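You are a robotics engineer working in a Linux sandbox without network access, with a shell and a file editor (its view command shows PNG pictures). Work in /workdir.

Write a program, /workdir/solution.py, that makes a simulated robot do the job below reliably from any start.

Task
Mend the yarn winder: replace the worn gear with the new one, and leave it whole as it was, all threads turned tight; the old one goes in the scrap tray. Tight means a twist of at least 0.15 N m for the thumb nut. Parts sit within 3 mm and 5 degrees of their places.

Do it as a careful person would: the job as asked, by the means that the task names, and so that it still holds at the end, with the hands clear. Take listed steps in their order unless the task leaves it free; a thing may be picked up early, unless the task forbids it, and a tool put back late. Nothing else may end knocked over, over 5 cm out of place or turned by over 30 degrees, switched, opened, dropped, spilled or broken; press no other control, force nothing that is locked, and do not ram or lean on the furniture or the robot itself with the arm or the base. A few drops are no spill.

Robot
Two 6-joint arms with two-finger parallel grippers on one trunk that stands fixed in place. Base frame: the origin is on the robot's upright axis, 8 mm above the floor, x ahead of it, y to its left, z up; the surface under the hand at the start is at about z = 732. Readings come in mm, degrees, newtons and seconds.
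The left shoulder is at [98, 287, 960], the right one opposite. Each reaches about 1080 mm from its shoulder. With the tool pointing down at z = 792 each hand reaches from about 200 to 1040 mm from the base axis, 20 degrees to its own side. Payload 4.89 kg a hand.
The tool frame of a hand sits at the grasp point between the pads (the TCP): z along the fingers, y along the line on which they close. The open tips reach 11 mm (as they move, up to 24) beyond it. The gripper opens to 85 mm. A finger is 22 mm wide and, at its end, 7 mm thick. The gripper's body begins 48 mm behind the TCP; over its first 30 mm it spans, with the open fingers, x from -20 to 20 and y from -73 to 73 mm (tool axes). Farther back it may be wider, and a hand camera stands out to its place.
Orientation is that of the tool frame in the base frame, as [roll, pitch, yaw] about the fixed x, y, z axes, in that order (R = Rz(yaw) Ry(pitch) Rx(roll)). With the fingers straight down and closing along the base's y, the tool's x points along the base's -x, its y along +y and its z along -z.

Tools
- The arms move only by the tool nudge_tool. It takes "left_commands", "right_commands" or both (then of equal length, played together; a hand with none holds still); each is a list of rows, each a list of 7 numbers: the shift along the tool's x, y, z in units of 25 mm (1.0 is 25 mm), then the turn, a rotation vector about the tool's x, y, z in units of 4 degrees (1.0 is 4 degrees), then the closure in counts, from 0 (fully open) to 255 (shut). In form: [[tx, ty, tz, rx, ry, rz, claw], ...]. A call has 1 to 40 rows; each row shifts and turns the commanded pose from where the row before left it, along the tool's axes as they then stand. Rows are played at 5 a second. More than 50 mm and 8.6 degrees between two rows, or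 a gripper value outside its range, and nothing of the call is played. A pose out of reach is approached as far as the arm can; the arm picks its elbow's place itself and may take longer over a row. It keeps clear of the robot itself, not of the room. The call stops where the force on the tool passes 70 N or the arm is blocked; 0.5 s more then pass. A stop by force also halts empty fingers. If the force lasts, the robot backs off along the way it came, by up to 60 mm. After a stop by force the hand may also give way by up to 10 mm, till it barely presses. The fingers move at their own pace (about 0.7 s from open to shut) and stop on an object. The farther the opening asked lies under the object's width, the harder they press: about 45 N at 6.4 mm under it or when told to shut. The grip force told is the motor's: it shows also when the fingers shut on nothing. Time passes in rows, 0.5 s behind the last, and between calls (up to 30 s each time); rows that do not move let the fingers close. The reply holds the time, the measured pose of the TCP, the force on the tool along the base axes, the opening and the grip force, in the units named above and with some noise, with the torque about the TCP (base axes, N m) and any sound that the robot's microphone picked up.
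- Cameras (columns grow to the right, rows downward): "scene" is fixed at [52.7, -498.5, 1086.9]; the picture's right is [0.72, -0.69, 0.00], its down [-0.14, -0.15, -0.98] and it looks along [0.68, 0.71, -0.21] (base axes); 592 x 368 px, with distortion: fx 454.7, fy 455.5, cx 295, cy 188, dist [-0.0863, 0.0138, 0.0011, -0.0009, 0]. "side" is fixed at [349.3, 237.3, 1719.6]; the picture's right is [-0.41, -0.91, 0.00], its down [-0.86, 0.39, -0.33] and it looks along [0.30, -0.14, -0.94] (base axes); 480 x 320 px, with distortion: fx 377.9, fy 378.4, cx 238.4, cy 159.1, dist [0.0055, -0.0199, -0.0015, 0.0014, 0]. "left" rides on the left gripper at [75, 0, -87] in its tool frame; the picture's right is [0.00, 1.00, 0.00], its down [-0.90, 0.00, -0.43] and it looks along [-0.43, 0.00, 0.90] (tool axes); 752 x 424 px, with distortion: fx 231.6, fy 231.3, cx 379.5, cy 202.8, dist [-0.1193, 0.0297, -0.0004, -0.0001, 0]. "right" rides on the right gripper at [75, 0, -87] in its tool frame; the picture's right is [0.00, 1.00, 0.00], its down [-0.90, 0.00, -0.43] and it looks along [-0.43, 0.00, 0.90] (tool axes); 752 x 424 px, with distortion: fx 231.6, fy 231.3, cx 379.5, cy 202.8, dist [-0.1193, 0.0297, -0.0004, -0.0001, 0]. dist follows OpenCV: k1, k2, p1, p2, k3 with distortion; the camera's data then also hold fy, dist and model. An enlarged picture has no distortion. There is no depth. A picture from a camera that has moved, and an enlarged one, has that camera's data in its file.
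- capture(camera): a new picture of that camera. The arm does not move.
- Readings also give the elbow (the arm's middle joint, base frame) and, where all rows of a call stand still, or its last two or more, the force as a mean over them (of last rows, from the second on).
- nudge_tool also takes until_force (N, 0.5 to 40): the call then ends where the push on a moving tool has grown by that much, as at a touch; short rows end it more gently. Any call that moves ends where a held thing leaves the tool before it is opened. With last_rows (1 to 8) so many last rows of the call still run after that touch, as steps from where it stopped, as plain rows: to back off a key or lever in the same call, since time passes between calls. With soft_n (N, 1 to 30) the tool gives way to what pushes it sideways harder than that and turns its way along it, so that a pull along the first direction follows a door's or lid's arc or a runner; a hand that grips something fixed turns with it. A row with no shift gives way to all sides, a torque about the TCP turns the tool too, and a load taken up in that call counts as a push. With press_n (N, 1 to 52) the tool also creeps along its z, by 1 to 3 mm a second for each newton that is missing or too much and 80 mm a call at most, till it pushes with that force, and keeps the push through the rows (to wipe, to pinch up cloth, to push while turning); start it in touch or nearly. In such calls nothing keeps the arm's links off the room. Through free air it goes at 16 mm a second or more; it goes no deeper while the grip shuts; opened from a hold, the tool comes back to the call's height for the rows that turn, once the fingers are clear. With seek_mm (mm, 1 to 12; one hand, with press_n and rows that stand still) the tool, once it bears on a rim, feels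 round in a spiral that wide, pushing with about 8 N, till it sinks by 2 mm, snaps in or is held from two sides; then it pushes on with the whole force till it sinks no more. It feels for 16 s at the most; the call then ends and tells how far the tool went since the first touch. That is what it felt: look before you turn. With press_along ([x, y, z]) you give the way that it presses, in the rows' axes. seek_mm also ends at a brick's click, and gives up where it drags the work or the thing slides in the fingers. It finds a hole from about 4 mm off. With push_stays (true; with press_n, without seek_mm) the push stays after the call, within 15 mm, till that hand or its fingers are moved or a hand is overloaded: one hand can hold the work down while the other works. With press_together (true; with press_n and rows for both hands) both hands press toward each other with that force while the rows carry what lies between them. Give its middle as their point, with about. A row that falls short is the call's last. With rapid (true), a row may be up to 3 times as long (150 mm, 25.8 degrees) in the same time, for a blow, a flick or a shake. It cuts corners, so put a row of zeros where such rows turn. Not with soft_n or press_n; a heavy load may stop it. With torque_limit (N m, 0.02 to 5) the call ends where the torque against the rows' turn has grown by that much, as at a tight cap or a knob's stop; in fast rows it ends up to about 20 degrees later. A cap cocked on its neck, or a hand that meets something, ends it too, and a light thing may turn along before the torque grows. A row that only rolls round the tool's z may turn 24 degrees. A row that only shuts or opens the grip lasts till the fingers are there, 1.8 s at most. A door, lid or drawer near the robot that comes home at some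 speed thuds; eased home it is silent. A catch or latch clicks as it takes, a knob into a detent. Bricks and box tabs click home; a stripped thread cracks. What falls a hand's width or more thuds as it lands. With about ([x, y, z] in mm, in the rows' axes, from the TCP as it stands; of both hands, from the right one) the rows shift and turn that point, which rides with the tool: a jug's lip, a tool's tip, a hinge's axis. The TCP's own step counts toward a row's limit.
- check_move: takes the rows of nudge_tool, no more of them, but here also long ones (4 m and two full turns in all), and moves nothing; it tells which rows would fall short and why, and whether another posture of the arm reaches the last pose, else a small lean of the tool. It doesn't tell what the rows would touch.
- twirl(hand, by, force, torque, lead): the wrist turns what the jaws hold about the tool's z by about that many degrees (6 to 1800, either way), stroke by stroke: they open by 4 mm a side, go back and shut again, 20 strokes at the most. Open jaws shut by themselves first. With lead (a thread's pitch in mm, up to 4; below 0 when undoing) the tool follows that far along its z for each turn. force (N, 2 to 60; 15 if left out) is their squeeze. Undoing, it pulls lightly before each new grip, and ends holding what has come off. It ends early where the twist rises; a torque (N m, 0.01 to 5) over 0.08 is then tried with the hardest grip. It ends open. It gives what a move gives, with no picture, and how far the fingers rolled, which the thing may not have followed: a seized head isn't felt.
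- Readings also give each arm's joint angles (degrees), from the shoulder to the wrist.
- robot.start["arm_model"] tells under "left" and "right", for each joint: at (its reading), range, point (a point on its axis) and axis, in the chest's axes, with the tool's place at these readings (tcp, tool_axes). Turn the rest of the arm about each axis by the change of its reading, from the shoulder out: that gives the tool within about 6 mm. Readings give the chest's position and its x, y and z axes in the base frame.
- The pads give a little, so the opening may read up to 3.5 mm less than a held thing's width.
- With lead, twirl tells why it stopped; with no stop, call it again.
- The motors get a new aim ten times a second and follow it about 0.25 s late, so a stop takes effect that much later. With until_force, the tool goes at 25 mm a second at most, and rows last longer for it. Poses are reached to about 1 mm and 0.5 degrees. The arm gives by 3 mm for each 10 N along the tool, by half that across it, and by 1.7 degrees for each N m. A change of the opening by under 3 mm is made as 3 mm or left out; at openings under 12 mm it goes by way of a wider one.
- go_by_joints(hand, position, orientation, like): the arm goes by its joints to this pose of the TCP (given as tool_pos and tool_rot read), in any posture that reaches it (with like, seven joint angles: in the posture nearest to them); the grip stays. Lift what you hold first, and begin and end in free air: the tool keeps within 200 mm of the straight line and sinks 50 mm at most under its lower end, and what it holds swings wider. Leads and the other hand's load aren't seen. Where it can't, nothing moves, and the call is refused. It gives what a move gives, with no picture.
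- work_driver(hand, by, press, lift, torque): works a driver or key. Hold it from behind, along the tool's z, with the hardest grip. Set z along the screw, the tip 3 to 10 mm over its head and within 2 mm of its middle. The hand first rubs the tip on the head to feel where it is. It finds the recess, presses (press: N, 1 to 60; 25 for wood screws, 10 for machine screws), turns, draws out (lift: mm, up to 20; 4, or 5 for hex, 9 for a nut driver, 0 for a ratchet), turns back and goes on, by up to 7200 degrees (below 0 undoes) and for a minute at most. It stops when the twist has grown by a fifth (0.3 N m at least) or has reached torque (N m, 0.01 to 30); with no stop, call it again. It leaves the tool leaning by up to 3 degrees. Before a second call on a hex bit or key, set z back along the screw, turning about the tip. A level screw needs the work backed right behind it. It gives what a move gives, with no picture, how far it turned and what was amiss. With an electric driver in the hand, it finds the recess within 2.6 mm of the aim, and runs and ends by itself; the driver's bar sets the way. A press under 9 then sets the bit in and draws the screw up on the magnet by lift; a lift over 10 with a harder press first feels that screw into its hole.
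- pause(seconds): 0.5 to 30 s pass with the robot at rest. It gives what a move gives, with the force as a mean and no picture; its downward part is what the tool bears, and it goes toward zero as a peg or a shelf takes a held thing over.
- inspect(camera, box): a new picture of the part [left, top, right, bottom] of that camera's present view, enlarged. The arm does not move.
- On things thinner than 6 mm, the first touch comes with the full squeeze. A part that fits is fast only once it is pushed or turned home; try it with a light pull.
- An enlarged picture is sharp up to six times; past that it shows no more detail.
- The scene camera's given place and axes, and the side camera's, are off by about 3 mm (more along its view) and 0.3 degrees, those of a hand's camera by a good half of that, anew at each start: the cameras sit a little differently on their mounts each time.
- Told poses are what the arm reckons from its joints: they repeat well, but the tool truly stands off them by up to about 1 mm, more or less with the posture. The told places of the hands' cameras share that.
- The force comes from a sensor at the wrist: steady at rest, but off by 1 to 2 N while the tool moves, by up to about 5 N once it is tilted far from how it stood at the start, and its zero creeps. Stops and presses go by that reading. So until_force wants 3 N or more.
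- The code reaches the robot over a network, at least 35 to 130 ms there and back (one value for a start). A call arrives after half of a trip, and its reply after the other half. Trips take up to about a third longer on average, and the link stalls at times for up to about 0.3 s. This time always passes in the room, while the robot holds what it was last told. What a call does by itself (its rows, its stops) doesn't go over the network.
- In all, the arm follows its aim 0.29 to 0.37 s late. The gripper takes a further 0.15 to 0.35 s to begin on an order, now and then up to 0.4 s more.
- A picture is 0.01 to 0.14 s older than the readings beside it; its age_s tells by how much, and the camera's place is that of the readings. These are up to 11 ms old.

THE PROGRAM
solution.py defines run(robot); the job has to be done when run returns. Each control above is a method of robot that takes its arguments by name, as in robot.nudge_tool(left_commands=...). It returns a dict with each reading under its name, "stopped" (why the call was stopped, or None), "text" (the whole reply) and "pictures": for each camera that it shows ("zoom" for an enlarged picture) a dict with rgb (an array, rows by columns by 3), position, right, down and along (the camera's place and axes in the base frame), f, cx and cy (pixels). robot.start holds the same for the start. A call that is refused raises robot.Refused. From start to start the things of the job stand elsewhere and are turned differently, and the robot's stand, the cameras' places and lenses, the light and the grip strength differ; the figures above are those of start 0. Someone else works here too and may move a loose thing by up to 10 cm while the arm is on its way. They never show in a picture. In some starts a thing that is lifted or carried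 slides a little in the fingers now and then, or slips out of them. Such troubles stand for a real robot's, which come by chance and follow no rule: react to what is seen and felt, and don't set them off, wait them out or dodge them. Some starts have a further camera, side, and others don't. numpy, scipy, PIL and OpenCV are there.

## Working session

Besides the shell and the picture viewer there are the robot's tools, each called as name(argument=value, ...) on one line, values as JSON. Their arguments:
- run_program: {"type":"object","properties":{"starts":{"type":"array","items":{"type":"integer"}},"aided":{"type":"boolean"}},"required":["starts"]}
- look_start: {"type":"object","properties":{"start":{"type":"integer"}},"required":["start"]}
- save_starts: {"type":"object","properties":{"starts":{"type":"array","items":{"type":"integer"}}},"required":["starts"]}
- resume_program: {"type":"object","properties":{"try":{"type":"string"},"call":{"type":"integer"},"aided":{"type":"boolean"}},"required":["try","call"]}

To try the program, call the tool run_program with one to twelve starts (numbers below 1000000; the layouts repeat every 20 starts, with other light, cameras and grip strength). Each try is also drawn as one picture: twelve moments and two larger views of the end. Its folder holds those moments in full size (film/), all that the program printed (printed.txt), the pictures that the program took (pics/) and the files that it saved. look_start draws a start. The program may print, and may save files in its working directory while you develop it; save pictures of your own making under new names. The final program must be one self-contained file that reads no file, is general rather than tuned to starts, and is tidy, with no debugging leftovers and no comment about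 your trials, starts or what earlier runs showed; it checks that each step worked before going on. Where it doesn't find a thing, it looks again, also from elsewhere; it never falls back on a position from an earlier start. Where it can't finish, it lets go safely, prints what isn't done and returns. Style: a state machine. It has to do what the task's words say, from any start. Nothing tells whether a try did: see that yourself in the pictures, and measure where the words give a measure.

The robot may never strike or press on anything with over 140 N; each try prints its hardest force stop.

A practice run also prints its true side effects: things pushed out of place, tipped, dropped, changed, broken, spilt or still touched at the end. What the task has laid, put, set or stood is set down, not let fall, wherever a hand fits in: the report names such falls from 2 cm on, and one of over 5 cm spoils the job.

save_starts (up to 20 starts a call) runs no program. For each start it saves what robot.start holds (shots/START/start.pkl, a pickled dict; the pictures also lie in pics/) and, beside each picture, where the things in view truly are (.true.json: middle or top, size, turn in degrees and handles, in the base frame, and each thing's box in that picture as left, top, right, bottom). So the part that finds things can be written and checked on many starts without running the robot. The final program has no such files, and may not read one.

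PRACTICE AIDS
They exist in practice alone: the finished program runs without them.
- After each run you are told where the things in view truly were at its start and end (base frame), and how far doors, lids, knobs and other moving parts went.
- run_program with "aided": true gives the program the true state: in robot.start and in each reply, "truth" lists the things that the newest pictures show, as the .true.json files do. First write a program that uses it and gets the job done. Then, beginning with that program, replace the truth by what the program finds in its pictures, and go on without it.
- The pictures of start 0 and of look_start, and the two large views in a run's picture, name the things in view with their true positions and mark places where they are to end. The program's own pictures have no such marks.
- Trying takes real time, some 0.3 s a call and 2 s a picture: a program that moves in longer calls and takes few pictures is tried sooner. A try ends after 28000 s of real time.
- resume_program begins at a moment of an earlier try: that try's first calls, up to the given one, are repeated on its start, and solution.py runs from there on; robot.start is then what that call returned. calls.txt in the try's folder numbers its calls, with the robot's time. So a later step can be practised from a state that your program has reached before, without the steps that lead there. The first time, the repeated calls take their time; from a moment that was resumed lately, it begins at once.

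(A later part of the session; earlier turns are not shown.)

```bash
                    lift = -self.table.clearance(skyline, hand(sweeps[grip.width]))
                    if lift < 4.5 + hand.tilt / 8:
                        return grip, hand.raised(max(lift, 0))
        raise Trouble("there is no room for the hand")

    def plan_goal(self):
        """The best place, and for a leaning hand a yaw at which there is room for it."""
        obstacles, fingers = self.obstacles(), hand_shape(self.grip.width + 12).cloud
        skyline, wide = (self.table.skyline(obstacles, margin) for margin in (10, 60))
        for place, yaw in product(self.places(self.bound_for), (0, 45, -45, 90, -90, 130, -130)):
            self.goal = upright(place, yaw)
            hand = self.hand_at_goal()
            lift = -self.table.clearance(skyline, hand(fingers))
            only_table = lift <= max(0, -hand(fingers)[:, 2].min())
            if self.bound_for is not Aim.ASIDE or (only_table and self.arm_fits(hand, wide)):
                return
        raise Trouble("there is no room to set it down")

    def hand_at_goal(self):
        """The hand's pose that stands the held thing on its goal, as upright as it can."""
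        thing = self.thing
        x, y, z = self.hold.R[:, 2]
        pitch = np.clip(np.degrees(np.arctan2(y, z)), -MAX_LEAN, MAX_LEAN)
        lean = rotation((0, -np.degrees(np.arcsin(x)), 0)) @ rotation((pitch, 0, 0))
        pose = thing.resting(self.goal.p, self.goal.R @ lean @ self.hold.R)
        if self.bound_for is Aim.MOUNT:
            pose = pose.turned(wrapped(thing.seat.yaw - pose.yaw, thing.period) * UP, pose.p)
        return pose @ self.hold.inv

    def over_goal(self, gap):
        """The hand's pose with the thing a little above what it goes on or into."""
        top = {Aim.MOUNT: self.thing.pin, Aim.SCRAP: self.tray.height, Aim.ASIDE: 4}[self.bound_for]
        return self.hand_at_goal().raised(top + gap + self.hold.tilt / 9 - self.goal.z)

    # -------- looking

    def choose_arm(self, *points):
        """Go on with the same arm if it reaches the points easily, else with the nearer one."""
        def stretch(arm):
            return max(arm.stretch(point) for point in points)

        if stretch(self.arm) > EASY_REACH:
            self.arm = min(self.arms, key=stretch)
        for other in self.arms:
            if other is not self.arm:
                other.withdraw()
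        if not self.arm.calibrated and not self.calibrate():
            raise Trouble(f"the {self.arm.side} camera could not make out the winder")
        return self.arm

    def calibrate(self):
        """Let the arm check its camera and take its own measure of where the winder is."""
        arm = self.arm
        for stand in ((0, 0, TRAVEL_HEIGHT), (0, -60, TRAVEL_HEIGHT + 30)):
            arm.travel(arm.within_reach(stand))
            if not arm.check_mount():
                continue
            guesses = [Pose(z * UP) for z in range(-12, 13, 3)]
            picture = arm.look(60 * UP, 98)
            fit = picture.find(self.winder_shape(), guesses, 12, (3, 3, 3, 0, 0, 2))[0]
            if fit.score > SEEN:
                arm.frame, arm.calibrated = arm.frame @ upright(fit.pose.p, fit.pose.yaw), True
                return True
        return False

    def sweep(self, thing, around):
        """Yield where a thing shows from high up: around a point, then all over the table."""
        stands = [np.r_[around[:2], 0], *grid((0, -280, 280), (40, -170))]
        for stand, shift in product(stands, [np.zeros(3), *grid((-100, 100), (-80, 80))]):
            arm, middle = self.choose_arm(stand), stand + shift
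            arm.travel(arm.within_reach((stand[0], min(stand[1], 100), VIEW_HEIGHT)))
            picture = arm.look(middle + UP * thing.height / 2, 90 + thing.span)
            fits = thing.spot(picture, [Pose(middle)], 115)
            if thing.pose is not None and thing.grips:
                fits += thing.spot_fallen(picture, middle, 115, RESTING_LEVELS)
            tried = []
            for fit in sorted(fits, key=lambda fit: -fit.evidence):
                place = thing.middle_at(fit.pose)
                if not self.is_another(thing, fit) and all(apart(place, p) > 15 for p in tried):
                    tried.append(place)
                    yield fit.pose

    def find_tray(self):
        tray = self.tray
        arm = self.choose_arm(tray.pose.p)
        arm.travel(arm.within_reach(tray.pose.p + (0, -20, TRAVEL_HEIGHT)))
        fits = tray.spot(arm.look(tray.middle, 110), [tray.pose], 25)
        pose = fits[0].pose if fits else next(self.sweep(tray, tray.pose.p), None)
        if pose is None:
            raise Trouble("the scrap tray is nowhere to be seen")
        tray.pose = pose.at_height(0)

    # -------- states: finding

    def find_winder(self):
        arm = self.arm
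        self.arms[1].withdraw()
        for stand in ((0, -20), (0, -170), (200, -20), (-120, -100)):
            arm.travel(arm.within_reach((*stand, VIEW_HEIGHT + 20)))
            picture = arm.look(np.array([*stand, 50]), 210)
            wheel = picture.find(self.wheel.shape, [Pose((*stand, 50))], 260, (4, 4, 0, 0, 0, 0))[0]
            guesses = [upright(wheel.pose.p, yaw) @ self.wheel.seat.inv for yaw in range(-90, 91, 2)]
            fit = picture.find(self.winder_shape(), guesses, 5, (4, 4, 10, 0, 0, 2))[0]
            if fit.score > SEEN - 0.1:
                before = arm.frame
                arm.frame = before @ upright(fit.pose.p, fit.pose.yaw)
                if self.calibrate():
                    self.arms[1].frame = arm.frame
                    return State.SURVEY
                arm.frame = before
        print("The winder is nowhere to be seen.")
        return State.GIVE_UP

    def survey(self):
        """Find bare room on the table, the tray and the new gear before anything is taken apart."""
        self.arm.travel(self.arm.within_reach((0, -140, VIEW_HEIGHT)))
        self.table.survey(self.arm.look(np.array([0, -140, 0]), 230))
        for thing, end in ((self.tray, 1), (self.new, -1)):
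            pose = next(self.sweep(thing, (185 * end, 40)), None)
            if pose is None:
                print(f"The {thing.name} is nowhere to be seen.")
                return State.GIVE_UP
            thing.pose = pose.at_height(0)
        return State.LOOK

    def hover(self):
        thing = self.thing
        if apart(self.arm.pose.p, thing.middle) > 15:
            self.choose_arm(thing.middle, self.places(self.aim)[0])
        cramped = thing.on_pin or thing.middle[1] > 110
        yaw = 0 if cramped else VIEW_YAWS[self.setbacks % len(VIEW_YAWS)]
        hand = upright(thing.middle, yaw).at_height(thing.pose(thing.shape.cloud)[:, 2].max() + 42)
        opening = thing.grips[0].width + 34 if thing.secured else WIDE_OPEN
        skyline = self.table.skyline(self.obstacles(), 4)
        room = self.table.clearance(skyline, hand(hand_shape(opening).cloud))
        self.arm.travel(hand.raised(max(0, 4 - room)), opening)

    def look(self):
        """Hover over the thing and measure it; the step is over if it is where it belongs."""
        thing = self.thing
        if self.aim is Aim.SCRAP and self.setbacks:
            self.find_tray()
        self.hover()
        picture = self.arm.look(thing.middle, thing.span)
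        fits = thing.spot(picture, [thing.pose], 20)
        if not fits or fits[0].score < thing.least_score + 0.15 or thing.pose.tilt > 2:
            levels = np.unique(np.maximum(thing.bottom_at(thing.pose) + np.array([-12, 0, 12]), 0))
            fits += thing.spot_fallen(picture, thing.middle, 20, levels)
        fits = [fit for fit in fits if not self.is_another(thing, fit)]
        if not fits:
            self.setbacks += 1
            return State.SEARCH
        before, self.leads = thing.middle, None
        pose = max(fits, key=lambda fit: fit.evidence).pose
        thing.pose = upright(pose.p, pose.yaw) if pose.tilt < 3 else pose
        if self.achieved():
            return State.NEXT_STEP
        if self.aim is not Aim.MOUNT and thing.in_place and thing.secured:
            heir = self.new if thing is self.worn else thing
            heir.seat = upright(thing.seat.p, 0 if thing is self.cover else pose.yaw)
        return State.LOOK if apart(before, thing.middle) > 8 else State.GRASP

    def search(self):
        """Take up the next lead; LOOK comes back here if it is a false one."""
        self.leads = self.leads or self.sweep(self.thing, self.thing.middle)
        pose = next(self.leads, None)
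        if pose is None:
            print(f"The {self.thing.name} is nowhere to be seen.")
            return State.GIVE_UP
        self.thing.pose = pose
        return State.LOOK

    # -------- states: taking

    def grasp(self):
        arm, thing = self.arm, self.thing
        self.grip, hand = self.plan_grasp()
        top = hand.inv(thing.pose(thing.shape.cloud))[:, 2].max()
        arm.travel(hand @ Pose((top + 28) * UP), self.grip.width + 12)
        if arm.play(arm.way(hand, pace=5), until_force=5):
            if norm(arm.pose.p - hand.p) > 3:
                raise Trouble("the fingers touched something on the way down")
            hand = arm.pose.raised(1.5)
        fits = thing.spot(arm.look(thing.middle, thing.span), [thing.pose], 3)
        if not fits or apart(fits[0].pose.p, thing.pose.p) > 4:
            raise Trouble("it is no longer between the fingers")
        arm.settle(Pose((fits[0].pose.p - thing.pose.p) * (1, 1, 0)) @ hand)
        thing.pose = fits[0].pose
        arm.play(arm.jaws(0))
        if not self.gripping:
            raise Trouble(f"the fingers shut to {arm.width:.0f} mm")
        to_secure = thing.on_pin and self.aim is Aim.MOUNT and not thing.secured
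        if thing.on_pin and thing.fixing is Fixing.THREAD:
            return State.SCREW_DOWN if to_secure else State.UNSCREW
        if to_secure and thing.fixing is Fixing.SNAP:
            return State.PRESS_HOME
        self.hold = arm.pose.inv @ thing.pose
        return State.DRAW_OFF

    def swing_to(self, end):
        """Rows that open the jaws and roll the hand towards one end (1 or -1) of its stroke."""
        arm = self.arm
        wrist = arm.wrist - arm.pose.yaw
        middle = np.clip(wrist, -45, 45) - wrist
        return arm.jaws(self.grip.width + 9) + arm.roll(middle + end * STROKE / 2 - arm.pose.yaw)

    def unscrew(self):
        """Turn the nut stroke by stroke, and feel with a light pull whether it has come off."""
        arm, thing, pull = self.arm, self.thing, 3.5
        arm.play(self.swing_to(-1) + arm.wait(3))
        unloaded, back = arm.push, []
        while thing.pose.z < thing.pin - 2:
            arm.play(back + arm.jaws(0) + arm.roll(STROKE, pitch=PITCH) + arm.rise(pull) + arm.wait(2))
            if not self.gripping:
                raise Trouble("the fingers lost it")
            if arm.push > unloaded - 3:
                self.hold = Pose(-(self.grip.height + self.grip.depth) * UP)
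                return State.DRAW_OFF
            thing.pose = thing.pose.raised(PITCH * STROKE / 360)
            back = arm.rise(-pull) + self.swing_to(-1)
        raise Trouble("it has not come off its thread")

    def draw_off(self):
        """Lift the thing slowly until it is clear of its pin, or of whatever it lay against."""
        arm, thing = self.arm, self.thing
        thing.secured = False
        ready = self.grip is thing.grips[0] and self.hold.tilt < 8
        self.bound_for = self.aim if ready else Aim.ASIDE
        rows = arm.rise(thing.pin + 8 - (arm.pose @ self.hold).z if thing.on_pin else 12)
        snapped = thing.on_pin and thing.fixing is Fixing.SNAP
        if arm.play(rows, **({} if snapped else {"until_force": 20})) or not self.gripping:
            raise Trouble("it did not come away")
        return State.CARRY

    # -------- states: carrying

    def carry(self):
        arm, thing = self.arm, self.thing
        self.plan_goal()
        here, there = arm.pose, self.over_goal(12)
        track = [here.at_height(0)] + between(here.at_height(0), there.at_height(0), 8)
        skyline, fingers = self.table.skyline(self.obstacles(), 8), hand_shape(arm.width).cloud
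        load = np.vstack([fingers, self.hold(thing.shape.cloud)])
        skyline = np.maximum(skyline, TALLEST_PART)
        height = 12 - min(self.table.clearance(skyline, pose(load)) for pose in track)
        arm.play(arm.way(here.at_height(height), there.at_height(height), there, pace=25))
        thing.pose = arm.pose @ self.hold
        return State.ALIGN

    def align(self):
        """See how the thing lies in the fingers and where it is to go, and line the two up."""
        arm, thing = self.arm, self.thing
        picture = arm.look(thing.middle, thing.span)
        play = (1, 4, 4, 5, 0.3, thing.yaw_play)
        guesses = [picture.hand @ self.hold.turned((pitch, 0, 0), -self.grip.depth * UP).raised(z)
                   for z, pitch in product(range(-9, 4, 3), range(-24, 25, 6))]
        fit = picture.find(thing.shape, guesses, 8, play)[0]
        fit = picture.find(thing.shape, thing.spun(fit.pose), 2, play)[0]
        if fit.score < thing.least_score - 0.1 or not self.gripping:
            raise Trouble("it does not show in the fingers")
        self.hold = picture.hand.inv @ fit.pose
        if self.bound_for is not Aim.ASIDE:
            if self.hold.tilt > 8 or norm(self.hold((self.grip.height + self.grip.depth) * UP)) > 8:
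                raise Trouble("it has slid too far in the fingers")
        if self.bound_for is Aim.MOUNT:
            fit = picture.fit(self.winder_shape(), Pose(), (0.5, 0.5, 0.1, 0, 0, 0.05), start=1.5)
            arm.frame = arm.frame @ upright(fit.pose.p, fit.pose.yaw)
        if self.bound_for is Aim.SCRAP:
            fits = self.tray.spot(arm.look(self.tray.middle, 200), [self.tray.pose], 110)
            if not fits:
                raise Trouble("the tray is not under the hand")
            self.tray.pose = fits[0].pose.at_height(0)
            if apart(self.tray.pose.p, self.goal.p) > 8:
                return State.CARRY
        arm.settle(self.over_goal(4))
        return State.SLIP_ON if self.bound_for is Aim.MOUNT else State.SET_DOWN

    # -------- states: putting

    def lower(self):
        """Go down until the thing bears on something; tells how far it then is over its goal."""
        arm, goal = self.arm, self.hand_at_goal()
        arm.play(arm.rise(goal.z - 7 - arm.pose.z, pace=2.5), until_force=4)
        if not self.gripping:
            raise Trouble("the fingers lost it")
        return arm.pose.z - goal.z

    def set_down(self):
        allowed = 3 + self.arm.pose.tilt / 5  # leaning fingers may meet the table first
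        if self.lower() > allowed and self.lower() > allowed:
            self.table.rule_out(self.thing.shape, self.goal)
            return State.CARRY
        self.thing.secured = True
        return State.LET_GO

    def slip_on(self):
        """Lower the thing onto its shaft or stud, feeling for the hole where it bears on a rim."""
        arm, thing = self.arm, self.thing
        allowed = {Fixing.LOOSE: 1.5, Fixing.SNAP: 5, Fixing.THREAD: 9}[thing.fixing]
        for _ in range(4):
            if self.lower() < allowed:
                thing.secured = thing.fixing is Fixing.LOOSE
                return State.PRESS_HOME if thing.fixing is Fixing.SNAP else State.LET_GO
            arm.play(arm.wait(3), press_n=8, seek_mm=4)
        return State.CARRY

    def press_home(self):
        arm, thing = self.arm, self.thing
        arm.heard, thing.pose, self.hold = "", thing.seat, None
        for _ in range(14):
            arm.play(arm.rise(-3, pace=2))
            if "snap" in arm.heard or arm.push > 52:
                thing.secured = True
                break
        return State.LET_GO

    def screw_down(self):
        """Run the nut down with a light grip, which slips before the thread can come to harm."""
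        arm, thing = self.arm, self.thing
        press, back = 1, []
        while thing.pose.z > thing.seat.z - 1:
            arm.play(back + self.swing_to(1) + arm.jaws(self.grip.width - 3) + arm.rise(-press))
            if not self.gripping:
                raise Trouble("the fingers lost it")
            thing.pose, back = thing.pose.raised(-PITCH * STROKE / 360), arm.rise(press)
            if arm.play(arm.roll(-STROKE, pitch=PITCH), torque_limit=0.1):
                break
        binds_early = thing.pose.z > thing.seat.z + 2
        return State.UNSCREW if binds_early else State.TIGHTEN

    def tighten(self):
        """Turn on in small steps until the twist has read well over tight several times."""
        arm, thing = self.arm, self.thing
        arm.play(self.swing_to(0.4) + arm.wait(3))
        unloaded, firm, thing.pose = arm.twist, 0, thing.seat
        arm.play(arm.jaws(0))
        for _ in range(32):
            arm.play(arm.roll(-3, pace=1.1))
            firm += arm.twist - unloaded > FIRM
            if firm == 4:
                thing.secured = True
                break
        return State.LET_GO

    def let_go(self):
        """Ease off, open the fingers and draw them back over the thing."""
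        arm, thing = self.arm, self.thing
        for _ in range(4):
            if abs(arm.push) > 8:
                arm.play(arm.rise(0.3 * arm.push))
        if self.hold is not None:
            pose, self.hold = arm.pose @ self.hold, None
            thing.pose = upright(pose.p, pose.yaw) if pose.tilt < 25 else pose
        top = arm.pose.inv(thing.pose(thing.shape.cloud))[:, 2].max()
        clear = arm.pose @ Pose(max(top + 36, 10) * UP)
        opening = max(arm.opening, min(arm.width + 12, self.grip.width + 14))
        arm.play(arm.jaws(opening) + arm.way(clear, pace=15))
        return State.LOOK

    # -------- states: ending

    def next_step(self):
        self.states = self.troubles = self.setbacks = 0
        if len(self.steps) == 1:
            return State.FINISH if self.checked else State.FINAL_CHECK
        self.steps.pop(0)
        return State.LOOK

    def final_check(self):
        """Look over the tray and the whole winder; what is in doubt gets its step once more."""
        self.checked, doubts = True, []
        self.find_tray()
        if not self.worn.spot(self.arm.look(self.tray.middle, 75), [self.tray.pose.raised(4)], 30):
            doubts.append((self.worn, Aim.SCRAP))
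        arm = self.choose_arm(np.zeros(3))
        arm.travel(arm.within_reach(TRAVEL_HEIGHT * UP))
        picture = arm.look(60 * UP, 98)
        for thing in self.things:
            if thing.fixing is not Fixing.LOOSE:
                fit = picture.fit(thing.shape, thing.seat, (2, 2, 1, 0, 0, thing.yaw_play))
                if fit.score < SEEN - 0.1 or norm(fit.pose.p - thing.seat.p) > 2.5:
                    doubts.append((thing, Aim.MOUNT))
        self.steps = doubts or self.steps
        return State.LOOK if doubts else State.FINISH

    def finish(self):
        self.arm.withdraw()
        print("The winder is mended, and the worn gear is in the scrap tray.")
        return State.DONE

    def recover(self):
        """Set a thing that is still held aside for a new grip, else get clear and look again."""
        arm, thing = self.arm, self.thing
        self.setbacks, self.leads = self.setbacks + 1, None
        arm.play(arm.wait(3))
        if self.new.pose is None:
            return State.SURVEY if self.arms[0].calibrated else State.FIND_WINDER
        if self.hold is None:
            return State.LET_GO if self.grip else State.LOOK
        thing.pose = arm.pose @ self.hold
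        if not self.laden:
            self.hold = None
            arm.play(arm.way(arm.pose.at_height(max(arm.pose.z, TRAVEL_HEIGHT))))
            if apart(thing.pose.p, thing.seat.p) > 3:
                return State.SEARCH
            thing.pose = thing.seat
            return State.LOOK
        if not thing.on_pin and self.bound_for is not Aim.ASIDE:
            self.bound_for = Aim.ASIDE
            return State.CARRY
        self.put_down_here()
        return State.LET_GO

    def put_down_here(self):
        arm = self.arm
        if arm.push < -5:
            arm.play(arm.rise(0.3 * arm.push))
        arm.play(arm.rise(-self.thing.bottom_at(arm.pose @ self.hold) - 5), until_force=6)

    def give_up(self):
        print("Not done: " + "; ".join(aim.value.format(thing.name) for thing, aim in self.steps))
        if self.laden:
            self.put_down_here()
        if self.grip:
            self.let_go()
        self.arm.withdraw()
        return State.DONE


def run(robot):
    Job(robot).run()
EOF
sed -i 's/^from typing import NamedTuple/from typing import NamedTuple, Sequence/' p1_vision.py
sed -i 's/cat p1_vision.py p2_job.py/cat p1_vision.py p2_arm.py p2_things.py p2_job.py/' build.sh
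cat > p4_drop.py <<'EOF'

# ---- deliberate drops (development only)
import random as _rd
_P_DROP = {"winding cone": .5, "hand wheel": .5, "left thumb nut": .5, "right thumb nut": .5, "gear cover": .5, "worn gear": .6, "new gear": .8}
_DROPPED = set(); _PENDING = [None]
_carry = Job.carry
def _carry2(s):
    if not _DROPPED: _rd.seed(int(np.asarray(s.robot.start["pictures"]["scene"]["rgb"]).sum()))
    key = (s.thing.name, s.aim)
    if key not in _DROPPED:
        _DROPPED.add(key)
        if _rd.random() < _P_DROP[s.thing.name]: _PENDING[0] = _rd.uniform(0.1, 0.9)
    return _carry(s)
Job.carry = _carry2
_play3 = Arm.play
def _play4(s, rows, **g):
    if _PENDING[0] is not None:
        k = int(_PENDING[0] * len(rows)); _PENDING[0] = None
        c = 255 * (1 - (s.width + 5) / 85)
        rows = [r if i < k - 1 else r[:6] + [c] for i, r in enumerate(rows[:k + 2])]
        _log("  DROP at row", k)
        try: _play3(s, rows + [[0, 0, 0, 0, 0, 0, c]])
        finally: _play3(s, s.rise(30, 15) + s.jaws(0))
        raise Trouble("drop")
    return _play3(s, rows, **g)
Arm.play = _play4
_search = Job.search; _SN = [0]
def _search2(s):
    if s.leads is None:
        _SN[0] = len(_PICS); _SN.append(s)
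        _truth(s)
    return _search(s)
def _truth(s):
    r = s.robot.r.capture(camera=s.arm.side); out = []
    for t in r.get("truth", []):
        if "centre" in t and t["name"] in s.thing.name:
            p = s.arm.frame.inv(t["centre"])
            if all(o is s.thing or o.pose is None or o.height != s.thing.height or apart(o.middle, p) > 8 for o in s.things):
                _log("  TRUTH", t["name"], p.round(1), "tilt", t["tilt"]); out.append(p)
    return out
Job.search = _search2
class _Quit(BaseException): pass
_look = Arm.look
def _look2(s, point, span):
    if len(_SN) > 1 and _SN[-1].leads is not None and len(_PICS) - _SN[0] > 9:
        _log("QUIT: search too long"); j = _SN.pop(); del _SN[1:]
        for p in _truth(j)[:1]:
            j.thing.pose = Pose(p - UP * j.thing.height / 2 + 15 * UP); j.hover(); _look(j.arm, p, j.thing.span * 1.3)
        raise SystemError("quit")
    return _look(s, point, span)
Arm.look = _look2
EOF
python3 - <<'EOF'
s=open('/workdir/p3_dev.py').read()
i=s.index('_find = Picture.find'); j=s.index('def _wrap(')
s=s[:i]+'''_find = Picture.find; _QUIET = [0]
def _find2(s, shape, guesses, span, play, step=1.0):
    t = _tm.process_time(); r = _find(s, shape, guesses, span, play, step)
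    if not _QUIET[0]:
        _PICS[s.n]["finds"].append((len(shape.points), r[0][0].p, r[0][0].R, r[0][1]))
        _log("     @%d find pts%d g%d span%d cpu%.1f" % (s.n, len(shape.points), len(guesses), span, _tm.process_time() - t), _ps(r[0][0]), "score %.2f" % r[0][1], "other %.2f" % max([0] + [q[1] for q in r if apart(q[0].p, r[0][0].p) > 5]))
    return r
Picture.find = _find2
_sf = Thing.spot_fallen
def _sf2(s, pic, around, span, levels):
    t = _tm.process_time(); _QUIET[0] = 1
    try: r = _sf(s, pic, around, span, levels)
    finally: _QUIET[0] = 0
    _PICS[pic.n]["fallen"] = dict(name=s.name, around=np.array(around), span=span, levels=list(levels), yaw=s.pose.yaw, fits=[(f.pose.p, f.pose.R, f.score) for f in r])
    _log("     @%d fallen span%d cpu%.1f" % (pic.n, span, _tm.process_time() - t), *["[%s tilt %.0f s%.2f e%.1f]" % (" ".join("%.0f" % x for x in s.middle_at(f.pose)), f.pose.tilt, f.score, f.evidence) for f in r[:4]])
    return r
Thing.spot_fallen = _sf2
'''+s[j:]
open('/workdir/p3_dev.py','w').write(s)
EOF
./build.sh dev p4_drop.py; python3 -m pyflakes clean.py 2>&1 | head; python3 -c "
from rp import *
import time
r=Run('013_start16'); n=thumb_nut('left',-125); n.pose=Pose()
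for k,a,sp,lv in ((190,(-183,-20),115,RESTING_LEVELS),(192,(-257,-43),20,(0,12)),(188,(-183,-20),20,(0,12))):
    t=time.time(); p=r.pic(k); f=n.spot_fallen(p,np.array(a),sp,lv); print(k,time.time()-t,[(n.middle_at(x.pose).round(1),round(x.pose.tilt),round(x.score,2),round(x.evidence,1)) for x in f])
import pickle
s=pickle.load(open('shots/9/start.pkl','rb')); print([k for k in s if 'chest' in k])
class Rb: start=s; Refused=KeyError
j=Job(Rb)
for a in j.arms: print(a.frame(a.wrist_joints(a.pose)).round(0))
j.steps=j.steps[1:]; t=j.thing
for tilt in (0,56,90,180):
  for h in (0,90,200):
    t.pose=t.resting(np.array([60,-120,0.]),rotation(polar(tilt,h,0))); t0=time.time(); j.grip,hand=j.plan_grasp(); j.hold=hand.inv@t.pose; j.bound_for=Aim.ASIDE; j.plan_goal(); g=j.hand_at_goal()
    print(tilt,h,hand.p.round(1),round(hand.yaw),round(hand.tilt),'hold',round(j.hold.tilt),'goal',g.p.round(1),round(g.yaw),round(g.tilt),'left',round((g@j.hold).tilt),round(time.time()-t0,2))
"
```

```text
1507 solution.py
python3.13: No module named pyflakes
190 28.405299425125122 [(array([-257.9,  -44. ,    8.7]), 5, np.float64(0.89), np.float64(8.6)), (array([-149.3,  -31.5,   37.2]), 85, np.float64(0.6), np.float64(7.1)), (array([-147.4,   34.3,   12.8]), 87, np.float64(0.62), np.float64(6.9)), (array([-147.4,   34.3,   12.8]), 87, np.float64(0.62), np.float64(6.9))]
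192 2.9933717250823975 [(array([-258.7,  -47.2,    9.4]), 11, np.float64(0.61), np.float64(6.1)), (array([-258.6,  -46.9,    9.3]), 9, np.float64(0.59), np.float64(5.8)), (array([-258.8,  -44.1,    9. ]), 175, np.float64(0.52), np.float64(5.7)), (array([-258.7,  -44.1,    8.9]), 176, np.float64(0.52), np.float64(5.7))]
188 2.948848247528076 []
['chest position', 'chest axes']
[[ 518. -358. 1284.]
 [ 502. -229. 1284.]
 [ 601. -217. 1285.]]
[[ 481.  376. 1329.]
 [ 468.  246. 1329.]
 [ 568.  237. 1329.]]
0 0 [  60.  -120.    28.1] 0 0 hold 0 goal [210.  -30.   28.1] 0 0 left 0 0.1
0 90 [  60.  -120.    28.1] 0 0 hold 0 goal [210.  -30.   28.1] 0 0 left 0 0.08
0 200 [  60.  -120.    28.1] 0 0 hold 0 goal [210.  -30.   28.1] 0 0 left 0 0.07
56 0 [  60.  -130.    28.6] 0 26 hold 30 goal [216.  -24.   25.8] -45 30 left 0 0.06
56 90 [  70. -120.   34.] 90 26 hold 30 goal [219.3 -20.7  28.9] -45 30 left 0 0.06
56 200 [  55.9 -110.9   33.2] 17 26 hold 30 goal [210.3 -42.4  28.4] 0 30 left 0 0.07
90 0 [  60.  -135.1   26.2] 0 45 hold 45 goal [223.4 -30.   23.1] -90 45 left 0 0.07
90 90 [  75.1 -122.1   31.9] -90 46 hold 45 goal [208.8 -49.1  23.1] 0 45 left 0 0.07
90 200 [  51.1 -109.6   34.2] 20 40 hold 55 goal [212.8 -49.2  25.7] 0 45 left 10 0.07
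180 0 [  60.  -132.1   26.2] 0 45 hold 135 goal [228.2 -30.   24.9] -90 45 left 90 0.07
180 90 [  60.  -132.1   26.2] 0 45 hold 135 goal [228.2 -30.   24.9] -90 45 left 90 0.07
180 200 [  60.  -132.1   26.2] 0 45 hold 135 goal [228.2 -30.   24.9] -90 45 left 90 0.07
```

```bash
cd /workdir && ls && wc -l p1_vision.py p2_arm.py p2_things.py p2_job.py p3_dev.py p4_drop.py && cat build.sh && cat p1_vision.py
```

```text
aided.py
build.sh
clean.py
dev.py
dv.py
dv2.py
exp1.py
exp2.py
exp3.py
f1.py
f2.py
f3.py
f4.py
f5.py
f6.py
lib0.py
mont.py
off.pkl
p1_v1.py
p1_vision.py
p2_arm.py
p2_job.py
p2_things.py
p2_v1.py
p3_dev.py
p4_drop.py
pics
rp.py
runs
s1.py
shots
solution.py
start0
summ.py
t1.py
t2.py
vis.py
  424 p1_vision.py
  171 p2_arm.py
  204 p2_things.py
  597 p2_job.py
   60 p3_dev.py
   51 p4_drop.py
 1507 total
#!/bin/bash
cd /workdir; cat p1_vision.py p2_arm.py p2_things.py p2_job.py > clean.py
if [ "$1" = dev ]; then cat clean.py p3_dev.py $2 > solution.py; else cp clean.py solution.py; fi
python3 -c "import solution" && wc -l solution.py
"""Mend the yarn winder: swap its worn gear for the new one and put it together again.

Things are found by fitting their outlines to the hand cameras' pictures. Places are kept in
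the winder's frame: x along it towards the cone, y away from the robot, z up from the table.
Lengths are in mm, angles in degrees. The state machine is the class Job at the end.
"""
from dataclasses import dataclass
from enum import Enum, auto
from functools import cached_property
from itertools import product
from typing import NamedTuple, Sequence

import cv2
import numpy as np
from numpy.linalg import norm
from scipy.spatial.transform import Rotation

UP = np.array([0.0, 0.0, 1.0])


# ---------------------------------------------------------------- geometry

def rotation(rotvec):
    return Rotation.from_rotvec(rotvec, degrees=True).as_matrix()


def rotvec(matrix):
    return Rotation.from_matrix(matrix).as_rotvec(degrees=True)


def wrapped(angle, period=360):
    return (angle + period / 2) % period - period / 2


def polar(radius, angle, z):
    return np.array([radius * np.cos(np.radians(angle)), radius * np.sin(np.radians(angle)), z])


def apart(a, b):
    """The distance between two points as seen from above."""
    return float(np.hypot(a[0] - b[0], a[1] - b[1]))


def grid(xs, ys, zs=0.0):
    return np.stack(np.meshgrid(xs, ys, zs), -1).reshape(-1, 3).astype(float)


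def spread(a, b, gap):
    return np.linspace(a, b, int((b - a) / gap) + 2)


class Pose:
    """A place and a turn. Calling it takes points from its own axes to the outer ones."""

    def __init__(self, p=(0, 0, 0), R=np.eye(3)):
        self.p, self.R = np.array(p, float), np.array(R, float)

    def __call__(self, points):
        return np.asarray(points, float) @ self.R.T + self.p

    def __matmul__(self, other):
        return Pose(self(other.p), self.R @ other.R)

    def turned(self, turn, about):
        return Pose(about, rotation(turn)) @ Pose(self.p - about, self.R)

    def raised(self, by):
        return Pose(self.p + by * UP, self.R)

    def at_height(self, z):
        return self.raised(z - self.z)

    @property
    def inv(self):
        return Pose(-self.R.T @ self.p, self.R.T)

    @property
    def z(self):
        return self.p[2]

    @property
    def yaw(self):
        return np.degrees(np.arctan2(self.R[1, 0], self.R[0, 0]))

    @property
    def tilt(self):
        return np.degrees(np.arccos(np.clip(self.R[2, 2], -1, 1)))


def upright(p, yaw=0.0):
    return Pose(p, rotation(yaw * UP))


def between(start, goal, pace):
    """Poses on the straight line to a goal. The yaw never passes 180, which spares the wrist."""
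    a, b = (np.r_[q.p, rotvec(rotation(-q.yaw * UP) @ q.R), q.yaw] for q in (start, goal))
    n = int(max(norm((b - a)[:3]) / pace, norm((b - a)[3:]) / 7)) + 1
    return [upright(q[:3], q[6]) @ Pose(R=rotation(q[3:6])) for q in np.linspace(a, b, n + 1)[1:]]


# ---------------------------------------------------------------- shapes

class Shape:
    """A thing's sharp edges, and the simple solids that make up its body."""

    SIGHT = np.r_[1:10, 10:40:2, 40:200:5].astype(float)

    def __init__(self):
        self.points, self.tangents = np.zeros((0, 3)), np.zeros((0, 3))
        self.rounds, self.blocks = [], []

    def edge(self, points, tangents):
        self.points = np.vstack([self.points, points])
        self.tangents = np.vstack([self.tangents, np.broadcast_to(tangents, points.shape)])
        return self

    def line(self, a, b, n):
        way = np.subtract(b, a)
        return self.edge(a + np.outer((np.arange(n) + 0.5) / n, way), way / norm(way))

    def ring(self, radius, z, n, x=0, y=0):
        angles = 2 * np.pi * np.arange(n) / n
        c, s = np.cos(angles), np.sin(angles)
        return self.edge(np.c_[x + radius * c, y + radius * s, np.full(n, z)], np.c_[-s, c, 0 * c])

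    def round(self, r0, z0, r1, z1, n=0, x=0, y=0):
        """An upright cut cone, with n points on each side of its silhouette."""
        self.rounds.append((x, y, r0, z0, r1, z1, n))
        return self

    def block(self, a, b, opaque=True):
        self.blocks.append((np.minimum(a, b), np.maximum(a, b), opaque))
        return self

    def add(self, other, at=np.zeros(3)):
        self.edge(other.points + at, other.tangents)
        for x, y, r0, z0, r1, z1, n in other.rounds:
            self.round(r0, z0 + at[2], r1, z1 + at[2], n, x + at[0], y + at[1])
        for low, high, opaque in other.blocks:
            self.block(low + at, high + at, opaque)
        return self

    def hides(self, points, eye, skin=0.3):
        way = (eye - points) / norm(eye - points, axis=1, keepdims=True)
        q = points[:, None] + way[:, None] * self.SIGHT[:, None]
        inside = np.zeros(q.shape[:2], bool)
        for x, y, r0, z0, r1, z1, _ in self.rounds:
            radius = np.interp(q[..., 2], (z0 + skin, z1 - skin), (r0, r1), left=0, right=0)
            inside |= np.hypot(q[..., 0] - x, q[..., 1] - y) < radius - skin
        for low, high, opaque in self.blocks:
            if opaque:
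                inside |= ((q > low + skin) & (q < high - skin)).all(2)
        return inside.any(1)

    def outline(self, eye):
        """Points and tangents of the edges and silhouettes that can be seen from eye."""
        lines = Shape().edge(self.points, self.tangents)
        for x, y, r0, z0, r1, z1, n in self.rounds:
            cosine = (r0 + (r1 - r0) * (eye[2] - z0) / (z1 - z0)) / max(apart(eye, (x, y)), 0.1)
            if n and abs(cosine) < 1:
                for side in (-1, 1):
                    a = np.degrees(np.arctan2(eye[1] - y, eye[0] - x) + side * np.arccos(cosine))
                    lines.line(polar(r0, a, z0) + (x, y, 0), polar(r1, a, z1) + (x, y, 0), n)
        free = ~self.hides(lines.points, eye)
        return lines.points[free], lines.tangents[free]

    @cached_property
    def cloud(self):
        """Points spread through the solids."""
        parts = [grid(*(spread(a, b, 6) for a, b in zip(low, high))) for low, high, _ in self.blocks]
        for x, y, r0, z0, r1, z1, _ in self.rounds:
            gap = 6 / max(r0, r1)
            disc = np.array([polar(r, a, 0) for r in spread(0, 1, gap) for a in range(0, 360, 10)])
            for z in spread(z0, z1, 6):
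                parts.append(disc * np.interp(z, (z0, z1), (r0, r1)) + (x, y, z))
        return np.vstack(parts)


def cone_shape():
    s = Shape().round(26, 0, 26, 3).ring(26, 0, 24).ring(26, 3, 48)
    s.round(19, 3, 13.7, 79.7, 14).ring(19, 3, 16).ring(13.7, 79.7, 32)
    return s.round(13.7, 79.7, 11, 83).ring(11, 83, 16)


def wheel_shape():
    s = Shape().round(34, 0, 34, 7).ring(33.9, 6.9, 64).ring(33.9, 0.1, 40).ring(4.3, 0, 24)
    s.round(14, 7, 14, 34, 6).ring(14, 9, 16).ring(14, 34, 24)
    s.round(14, 34, 12, 36).ring(12, 36, 24)
    s.round(4.3, 8, 5.7, 16, 3, y=-27).ring(4.3, 8, 16, y=-27)
    return s.round(5.7, 16, 5.3, 24, 2, y=-27).ring(5.3, 23.8, 16, y=-27)


def nut_shape():
    s = Shape().round(8.5, 0, 8.5, 6.4, 3).ring(4.3, 0, 24).ring(8.5, 0.2, 24).ring(8.5, 6.4, 12)
    s.round(12.8, 6.4, 12.8, 14.9, 3).ring(12.8, 6.4, 37).ring(12.8, 14.9, 37)
    return s.round(12.8, 14.9, 11.8, 16).ring(4.3, 16, 32)


def gear_shape():
    s = Shape().round(25.6, 0, 25.6, 10).ring(4.3, 0, 32)
    s.round(10, 10, 10, 23, 4).ring(10, 10, 16).ring(10, 23, 24)
    s.round(10, 23, 9, 24).ring(9, 24, 16).ring(4.3, 24, 32)
    for tooth, z in product(range(0, 360, 15), (0, 10)):
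        s.line(polar(25.6, tooth - 2, z), polar(25.6, tooth + 2, z), 1)
        for side in (-1, 1):
            s.line(polar(21.5, tooth + 6.1 * side, z), polar(25.6, tooth + 2 * side, z), 2)
    return s


def cover_shape():
    s = Shape().block((-143, -48, 0), (143, 48, 6), opaque=False)
    s.block((-5.8, -29.4, 6), (5.8, 29.4, 27))
    for side in (-1, 1):
        s.line((-140, 48 * side, 6), (140, 48 * side, 6), 24)
        s.line((143 * side, -45, 6), (143 * side, 45, 6), 16)
        s.ring(4.85, 6, 12, x=54 * side)
        s.line((5.8 * side, -27, 27), (5.8 * side, 27, 27), 20)
        s.line((6 * side, -28, 6), (6 * side, 28, 6), 12)
        s.line((-4, 29.4 * side, 6), (4, 29.4 * side, 6), 10)
        s.line((-4, 29.5 * side, 27), (4, 29.5 * side, 27), 10)
        for end in (-29, 29):
            s.line((5.8 * side, end, 7), (5.8 * side, end, 25), 4)
    return s.line((-140, -48, 0), (140, -48, 0), 24)


def tray_shape():
    s = Shape().block((-55, -55, 0), (55, 55, 4))
    for side in (-55, 55):
        s.line((side, -45, 21), (side, 45, 21), 20).line((-45, side, 21), (45, side, 21), 20)
        s.block((0.9 * side, -55, 4), (side, 55, 22), opaque=False)
        s.block((-55, 0.9 * side, 4), (55, side, 22), opaque=False)
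    return s


def frame_shape():
    """What stays of the winder: base, posts and studs, outer gears, shafts and yarn guide."""
    s = Shape().block((-149, -55, 0), (149, 55, 16))
    for side in (-1, 1):
        post, shaft = 125 * side, 54 * side
        s.line((-143, 55.2 * side, 16.8), (143, 55.2 * side, 16.8), 30)
        s.line((149.3 * side, -50, 16.6), (149.3 * side, 50, 16.6), 16)
        s.round(10.9, 18, 10.9, 42.3, 4, post).ring(10.9, 18, 16, post).ring(10.9, 42.3, 24, post)
        s.round(4, 43, 4, 58.5, 4, post).ring(4, 58.5, 16, post)
        s.round(10, 28, 10, 41, 3, shaft).ring(10, 41, 24, shaft)
        s.round(4, 41, 4, 73.8, 6, shaft).ring(4, 73.8, 16, shaft)
    s.round(42, 18, 42, 28, x=-54).round(22, 18, 22, 28, x=54).round(4, 18, 4, 41, x=10)
    return s.block((88, 64, 0), (112, 88, 140), opaque=False)


def pads_shape():
    """The edges of the open fingers' pads, in the hand's axes."""
    s = Shape()
    for side in (-1, 1):
        inner, rubber, outer = 42.5 * side, 43.95 * side, 48.95 * side
        s.line((inner, -7, -11), (inner, 5, -11), 8).line((inner, 11, -5), (inner, 11, 24), 16)
        s.line((outer, -11, -6), (outer, -11, 24), 12).line((rubber, -11, -6), (rubber, -11, 24), 8)
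        s.line((43.5 * side, -9.5, -9.5), (48 * side, -9.5, -9.5), 8)
        s.line((45 * side, -11, 26.35), (48 * side, -11, 26.35), 5)
        s.line((43 * side, 11, 26.35), (45.5 * side, 11, 26.35), 4)
    return s


def finger_length(width):
    """How far the finger tips reach beyond the tool's centre point at an opening."""
    return np.sqrt(57.15 ** 2 - (width / 2 - 6.2) ** 2) - 33.15


def hand_shape(width):
    """The gripper at an opening. Its axes: x through the pads, y away from its camera, z up."""
    half, tip = width / 2, -finger_length(width)
    s = Shape().block((-45, -38, 60), (45, 38, 140))
    for side in (-1, 1):
        s.block((side * (half - 1.5), -12.5, tip - 1), (side * (half + 8), 12.5, tip + 38))
        s.block((side * (half + 5), -9, tip), (side * (half + 16), 9, tip + 38))
        s.block((side * (half + 2), -14, tip + 28), (side * (half + 30), 14, tip + 60))
        s.block((side * 15, -20, tip + 50), (side * 73, 20, 60))
    return s.block((-35, -103, 82), (35, -38, 115), opaque=False)


# ---------------------------------------------------------------- seeing

class Camera:
    """A camera's pose (its axes: right, down, along) and lens."""

    def __init__(self, data, pose):
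        self.pose = pose
        self.focal = np.array([data["f"], data.get("fy", data["f"])], float)
        self.centre = np.array([data["cx"], data["cy"]], float)
        self.bend = data["dist"][:2] if "dist" in data else None
        self.size = np.array(np.shape(data["rgb"])[1::-1])

    def pixel(self, points):
        q = (points - self.pose.p) @ self.pose.R
        xy = q[..., :2] / np.maximum(q[..., 2:], 1.0)
        if self.bend is not None:
            r2 = (xy ** 2).sum(-1, keepdims=True)
            xy = xy * (1 + r2 * (self.bend[0] + r2 * self.bend[1]))
        return xy * self.focal + self.centre

    def scale(self, point):
        """Pixels to the mm at a point."""
        return self.focal[0] / max(self.pose.inv(point)[2], 1.0)


def sample(image, pixels):
    return cv2.remap(image, pixels.astype(np.float32), None, cv2.INTER_LINEAR)


def evidence(agreement):
    """Ranks poses so that one does not gain by hiding a part of its outline."""
    return agreement.sum(1) / np.sqrt(agreement.shape[1])


class Fit(NamedTuple):
    pose: Pose
    score: float  # from 0 to 1, how much of the outline lies on edges
    evidence: float


class Picture(Camera):
    """A hand camera's picture, with its colour gradients and the hand that is in its way."""

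    def __init__(self, data, pose, hand, fingers):
        super().__init__(data, pose)
        self.hand, self.fingers = hand, fingers
        lab = cv2.cvtColor(np.asarray(data["rgb"], np.float32) / 255, cv2.COLOR_RGB2Lab)
        lab = cv2.GaussianBlur(lab, (0, 0), 1.0)
        self.gx, self.gy = cv2.Sobel(lab, -1, 1, 0) / 8, cv2.Sobel(lab, -1, 0, 1) / 8
        xx, yy, xy = (self.gx ** 2).sum(2), (self.gy ** 2).sum(2), (self.gx * self.gy).sum(2)
        self.grain = max(0.15, float(np.sqrt(np.quantile(xx + yy, 0.4))))
        self.tensor = np.dstack([xx - yy, 2 * xy, xx + yy]) / self.grain ** 2
        self.sharp = self.directions(1.0)

    def shows(self, points):
        pixels, back = self.pixel(points), self.hand.inv
        inside = ((pixels > 3) & (pixels < self.size - 4)).all(1)
        return inside & ~self.fingers.hides(back(points), back(self.pose.p))

    def outline(self, shape, pose):
        """The part of a shape's outline that is in view, and how far that much can be trusted."""
        points, tangents = shape.outline(pose.inv(self.pose.p))
        points, tangents = pose(points), tangents @ pose.R.T
        seen = self.shows(points)
        return points[seen], tangents[seen], min(1.0, 2 * seen.sum() / max(len(seen), 40))

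    def normals(self, points, tangents):
        along = self.pixel(points + 0.1 * tangents) - self.pixel(points)
        return along[:, ::-1] * (1, -1) / (norm(along, axis=1, keepdims=True) + 1e-9)

    def directions(self, blur):
        """The edges' directions as doubled angles; of about unit length on any clear edge."""
        tensor = cv2.GaussianBlur(self.tensor, (0, 0), blur)
        return tensor[..., :2] / (tensor[..., 2:] + 9)

    def agreement(self, directions, shape, pose, shifts=np.zeros((1, 3))):
        """Up to 1, how well the edges run along the outline: by shifts of it, and by its points."""
        points, tangents, trust = self.outline(shape, pose)
        if not len(points):
            return np.zeros((len(shifts), 1))
        nx, ny = self.normals(points, tangents).T
        found = sample(directions, self.pixel(points + shifts[:, None]))
        return trust * (found * np.c_[nx * nx - ny * ny, 2 * nx * ny]).sum(2)

    def edges_near(self, points, normals, reach):
        """For each point, the way in pixels along its normal to the next edge, and a weight."""
        steps = np.linspace(-1.3 * reach, 1.3 * reach, 2 * int(np.clip(2.6 * reach, 5, 25)) + 1)
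        n = normals[:, None]
        across = self.pixel(points)[:, None] + n * steps[:, None]
        tracks = [across + k * n[..., ::-1] * (1, -1) for k in (-1.5, 0, 1.5)]
        slope = sum(sample(self.gx, t) * n[..., :1] + sample(self.gy, t) * n[..., 1:] for t in tracks)
        slope = norm(slope, axis=2) / (3 * self.grain)
        a, b, c = slope[:, :-2], slope[:, 1:-1], slope[:, 2:]
        merit = (b >= a) * (b > c) * b ** 2.5 / (b * b + 9) * np.exp(-(steps[1:-1] / reach) ** 2)
        best = np.arange(len(points)), merit.argmax(1)
        a, b, c = a[best], b[best], c[best]
        between = np.clip(0.5 * (c - a) / np.maximum(2 * b - a - c, 1e-6), -1, 1)
        way = steps[best[1] + 1] + (steps[1] - steps[0]) * between
        return way, (merit[best] > 0) * np.clip((b - 1.5) / 2.5, 0, 1)

    def fit(self, shape, pose, play, start=3.0):
        """Pull a shape onto the edges within start mm of its outline.

        play tells how freely it shifts along and turns about the hand's axes.
        """
        basis = np.kron(np.eye(2), self.hand.R) * np.array(play, float)
        total = np.zeros(6)
        for reach in np.geomspace(start, 0.5, 8):
            points, tangents, _ = self.outline(shape, pose)
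            if len(points) < 10:
                return Fit(pose, 0.0, 0.0)
            reach = max(1.5, reach * self.scale(pose.p))
            normals, pixels = self.normals(points, tangents), self.pixel(points)
            way, weight = self.edges_near(points, normals, reach)
            slide = np.stack([10 * ((self.pixel(points + 0.1 * axis) - pixels) * normals).sum(1)
                              for axis in np.eye(3)], 1)
            effect = np.c_[slide, np.radians(np.cross(points - pose.p, slide))] @ basis / reach
            step = np.zeros(6)
            for tolerance in (1.0, 0.6, 0.4, 0.3):
                k = weight / (1 + ((way / reach - effect @ step) / tolerance) ** 2) ** 2
                step = np.linalg.solve(effect.T * k @ effect + np.eye(6),
                                       effect.T @ (k * way / reach) - total)
            total += step
            change = basis @ step
            pose = Pose(pose.p + change[:3], rotation(change[3:]) @ pose.R)
        agreement = self.agreement(self.sharp, shape, pose)
        return Fit(pose, agreement.mean(), evidence(agreement)[0])

    def find(self, shape, guesses, span, play, step=1.0):
        """Slide the guessed poses up to span mm either way; gives the best fits, best first."""
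        scale = self.scale(guesses[0].p)
        step = max(step, 2.5 / scale)
        directions = self.directions(0.6 * step * scale)
        tiles = int(np.ceil(span / 30))
        half = span / tiles
        shifts = grid(*[spread(-half, half, step)] * 2)
        peaks = []
        for middle in grid(*[np.linspace(half - span, span - half, tiles)] * 2):
            merits = np.array([evidence(self.agreement(directions, shape, Pose(middle) @ guess, shifts))
                               for guess in guesses])
            for k in np.argsort(-merits.max(1))[:max(1, 4 // tiles)]:
                peaks.append((merits[k].max(), Pose(middle + shifts[merits[k].argmax()]) @ guesses[k]))
        peaks.sort(key=lambda peak: -peak[0])
        fits = [self.fit(shape, pose, play, start=2 + step) for _, pose in peaks[:6]]
        return sorted(fits, key=lambda fit: -fit.evidence)
```

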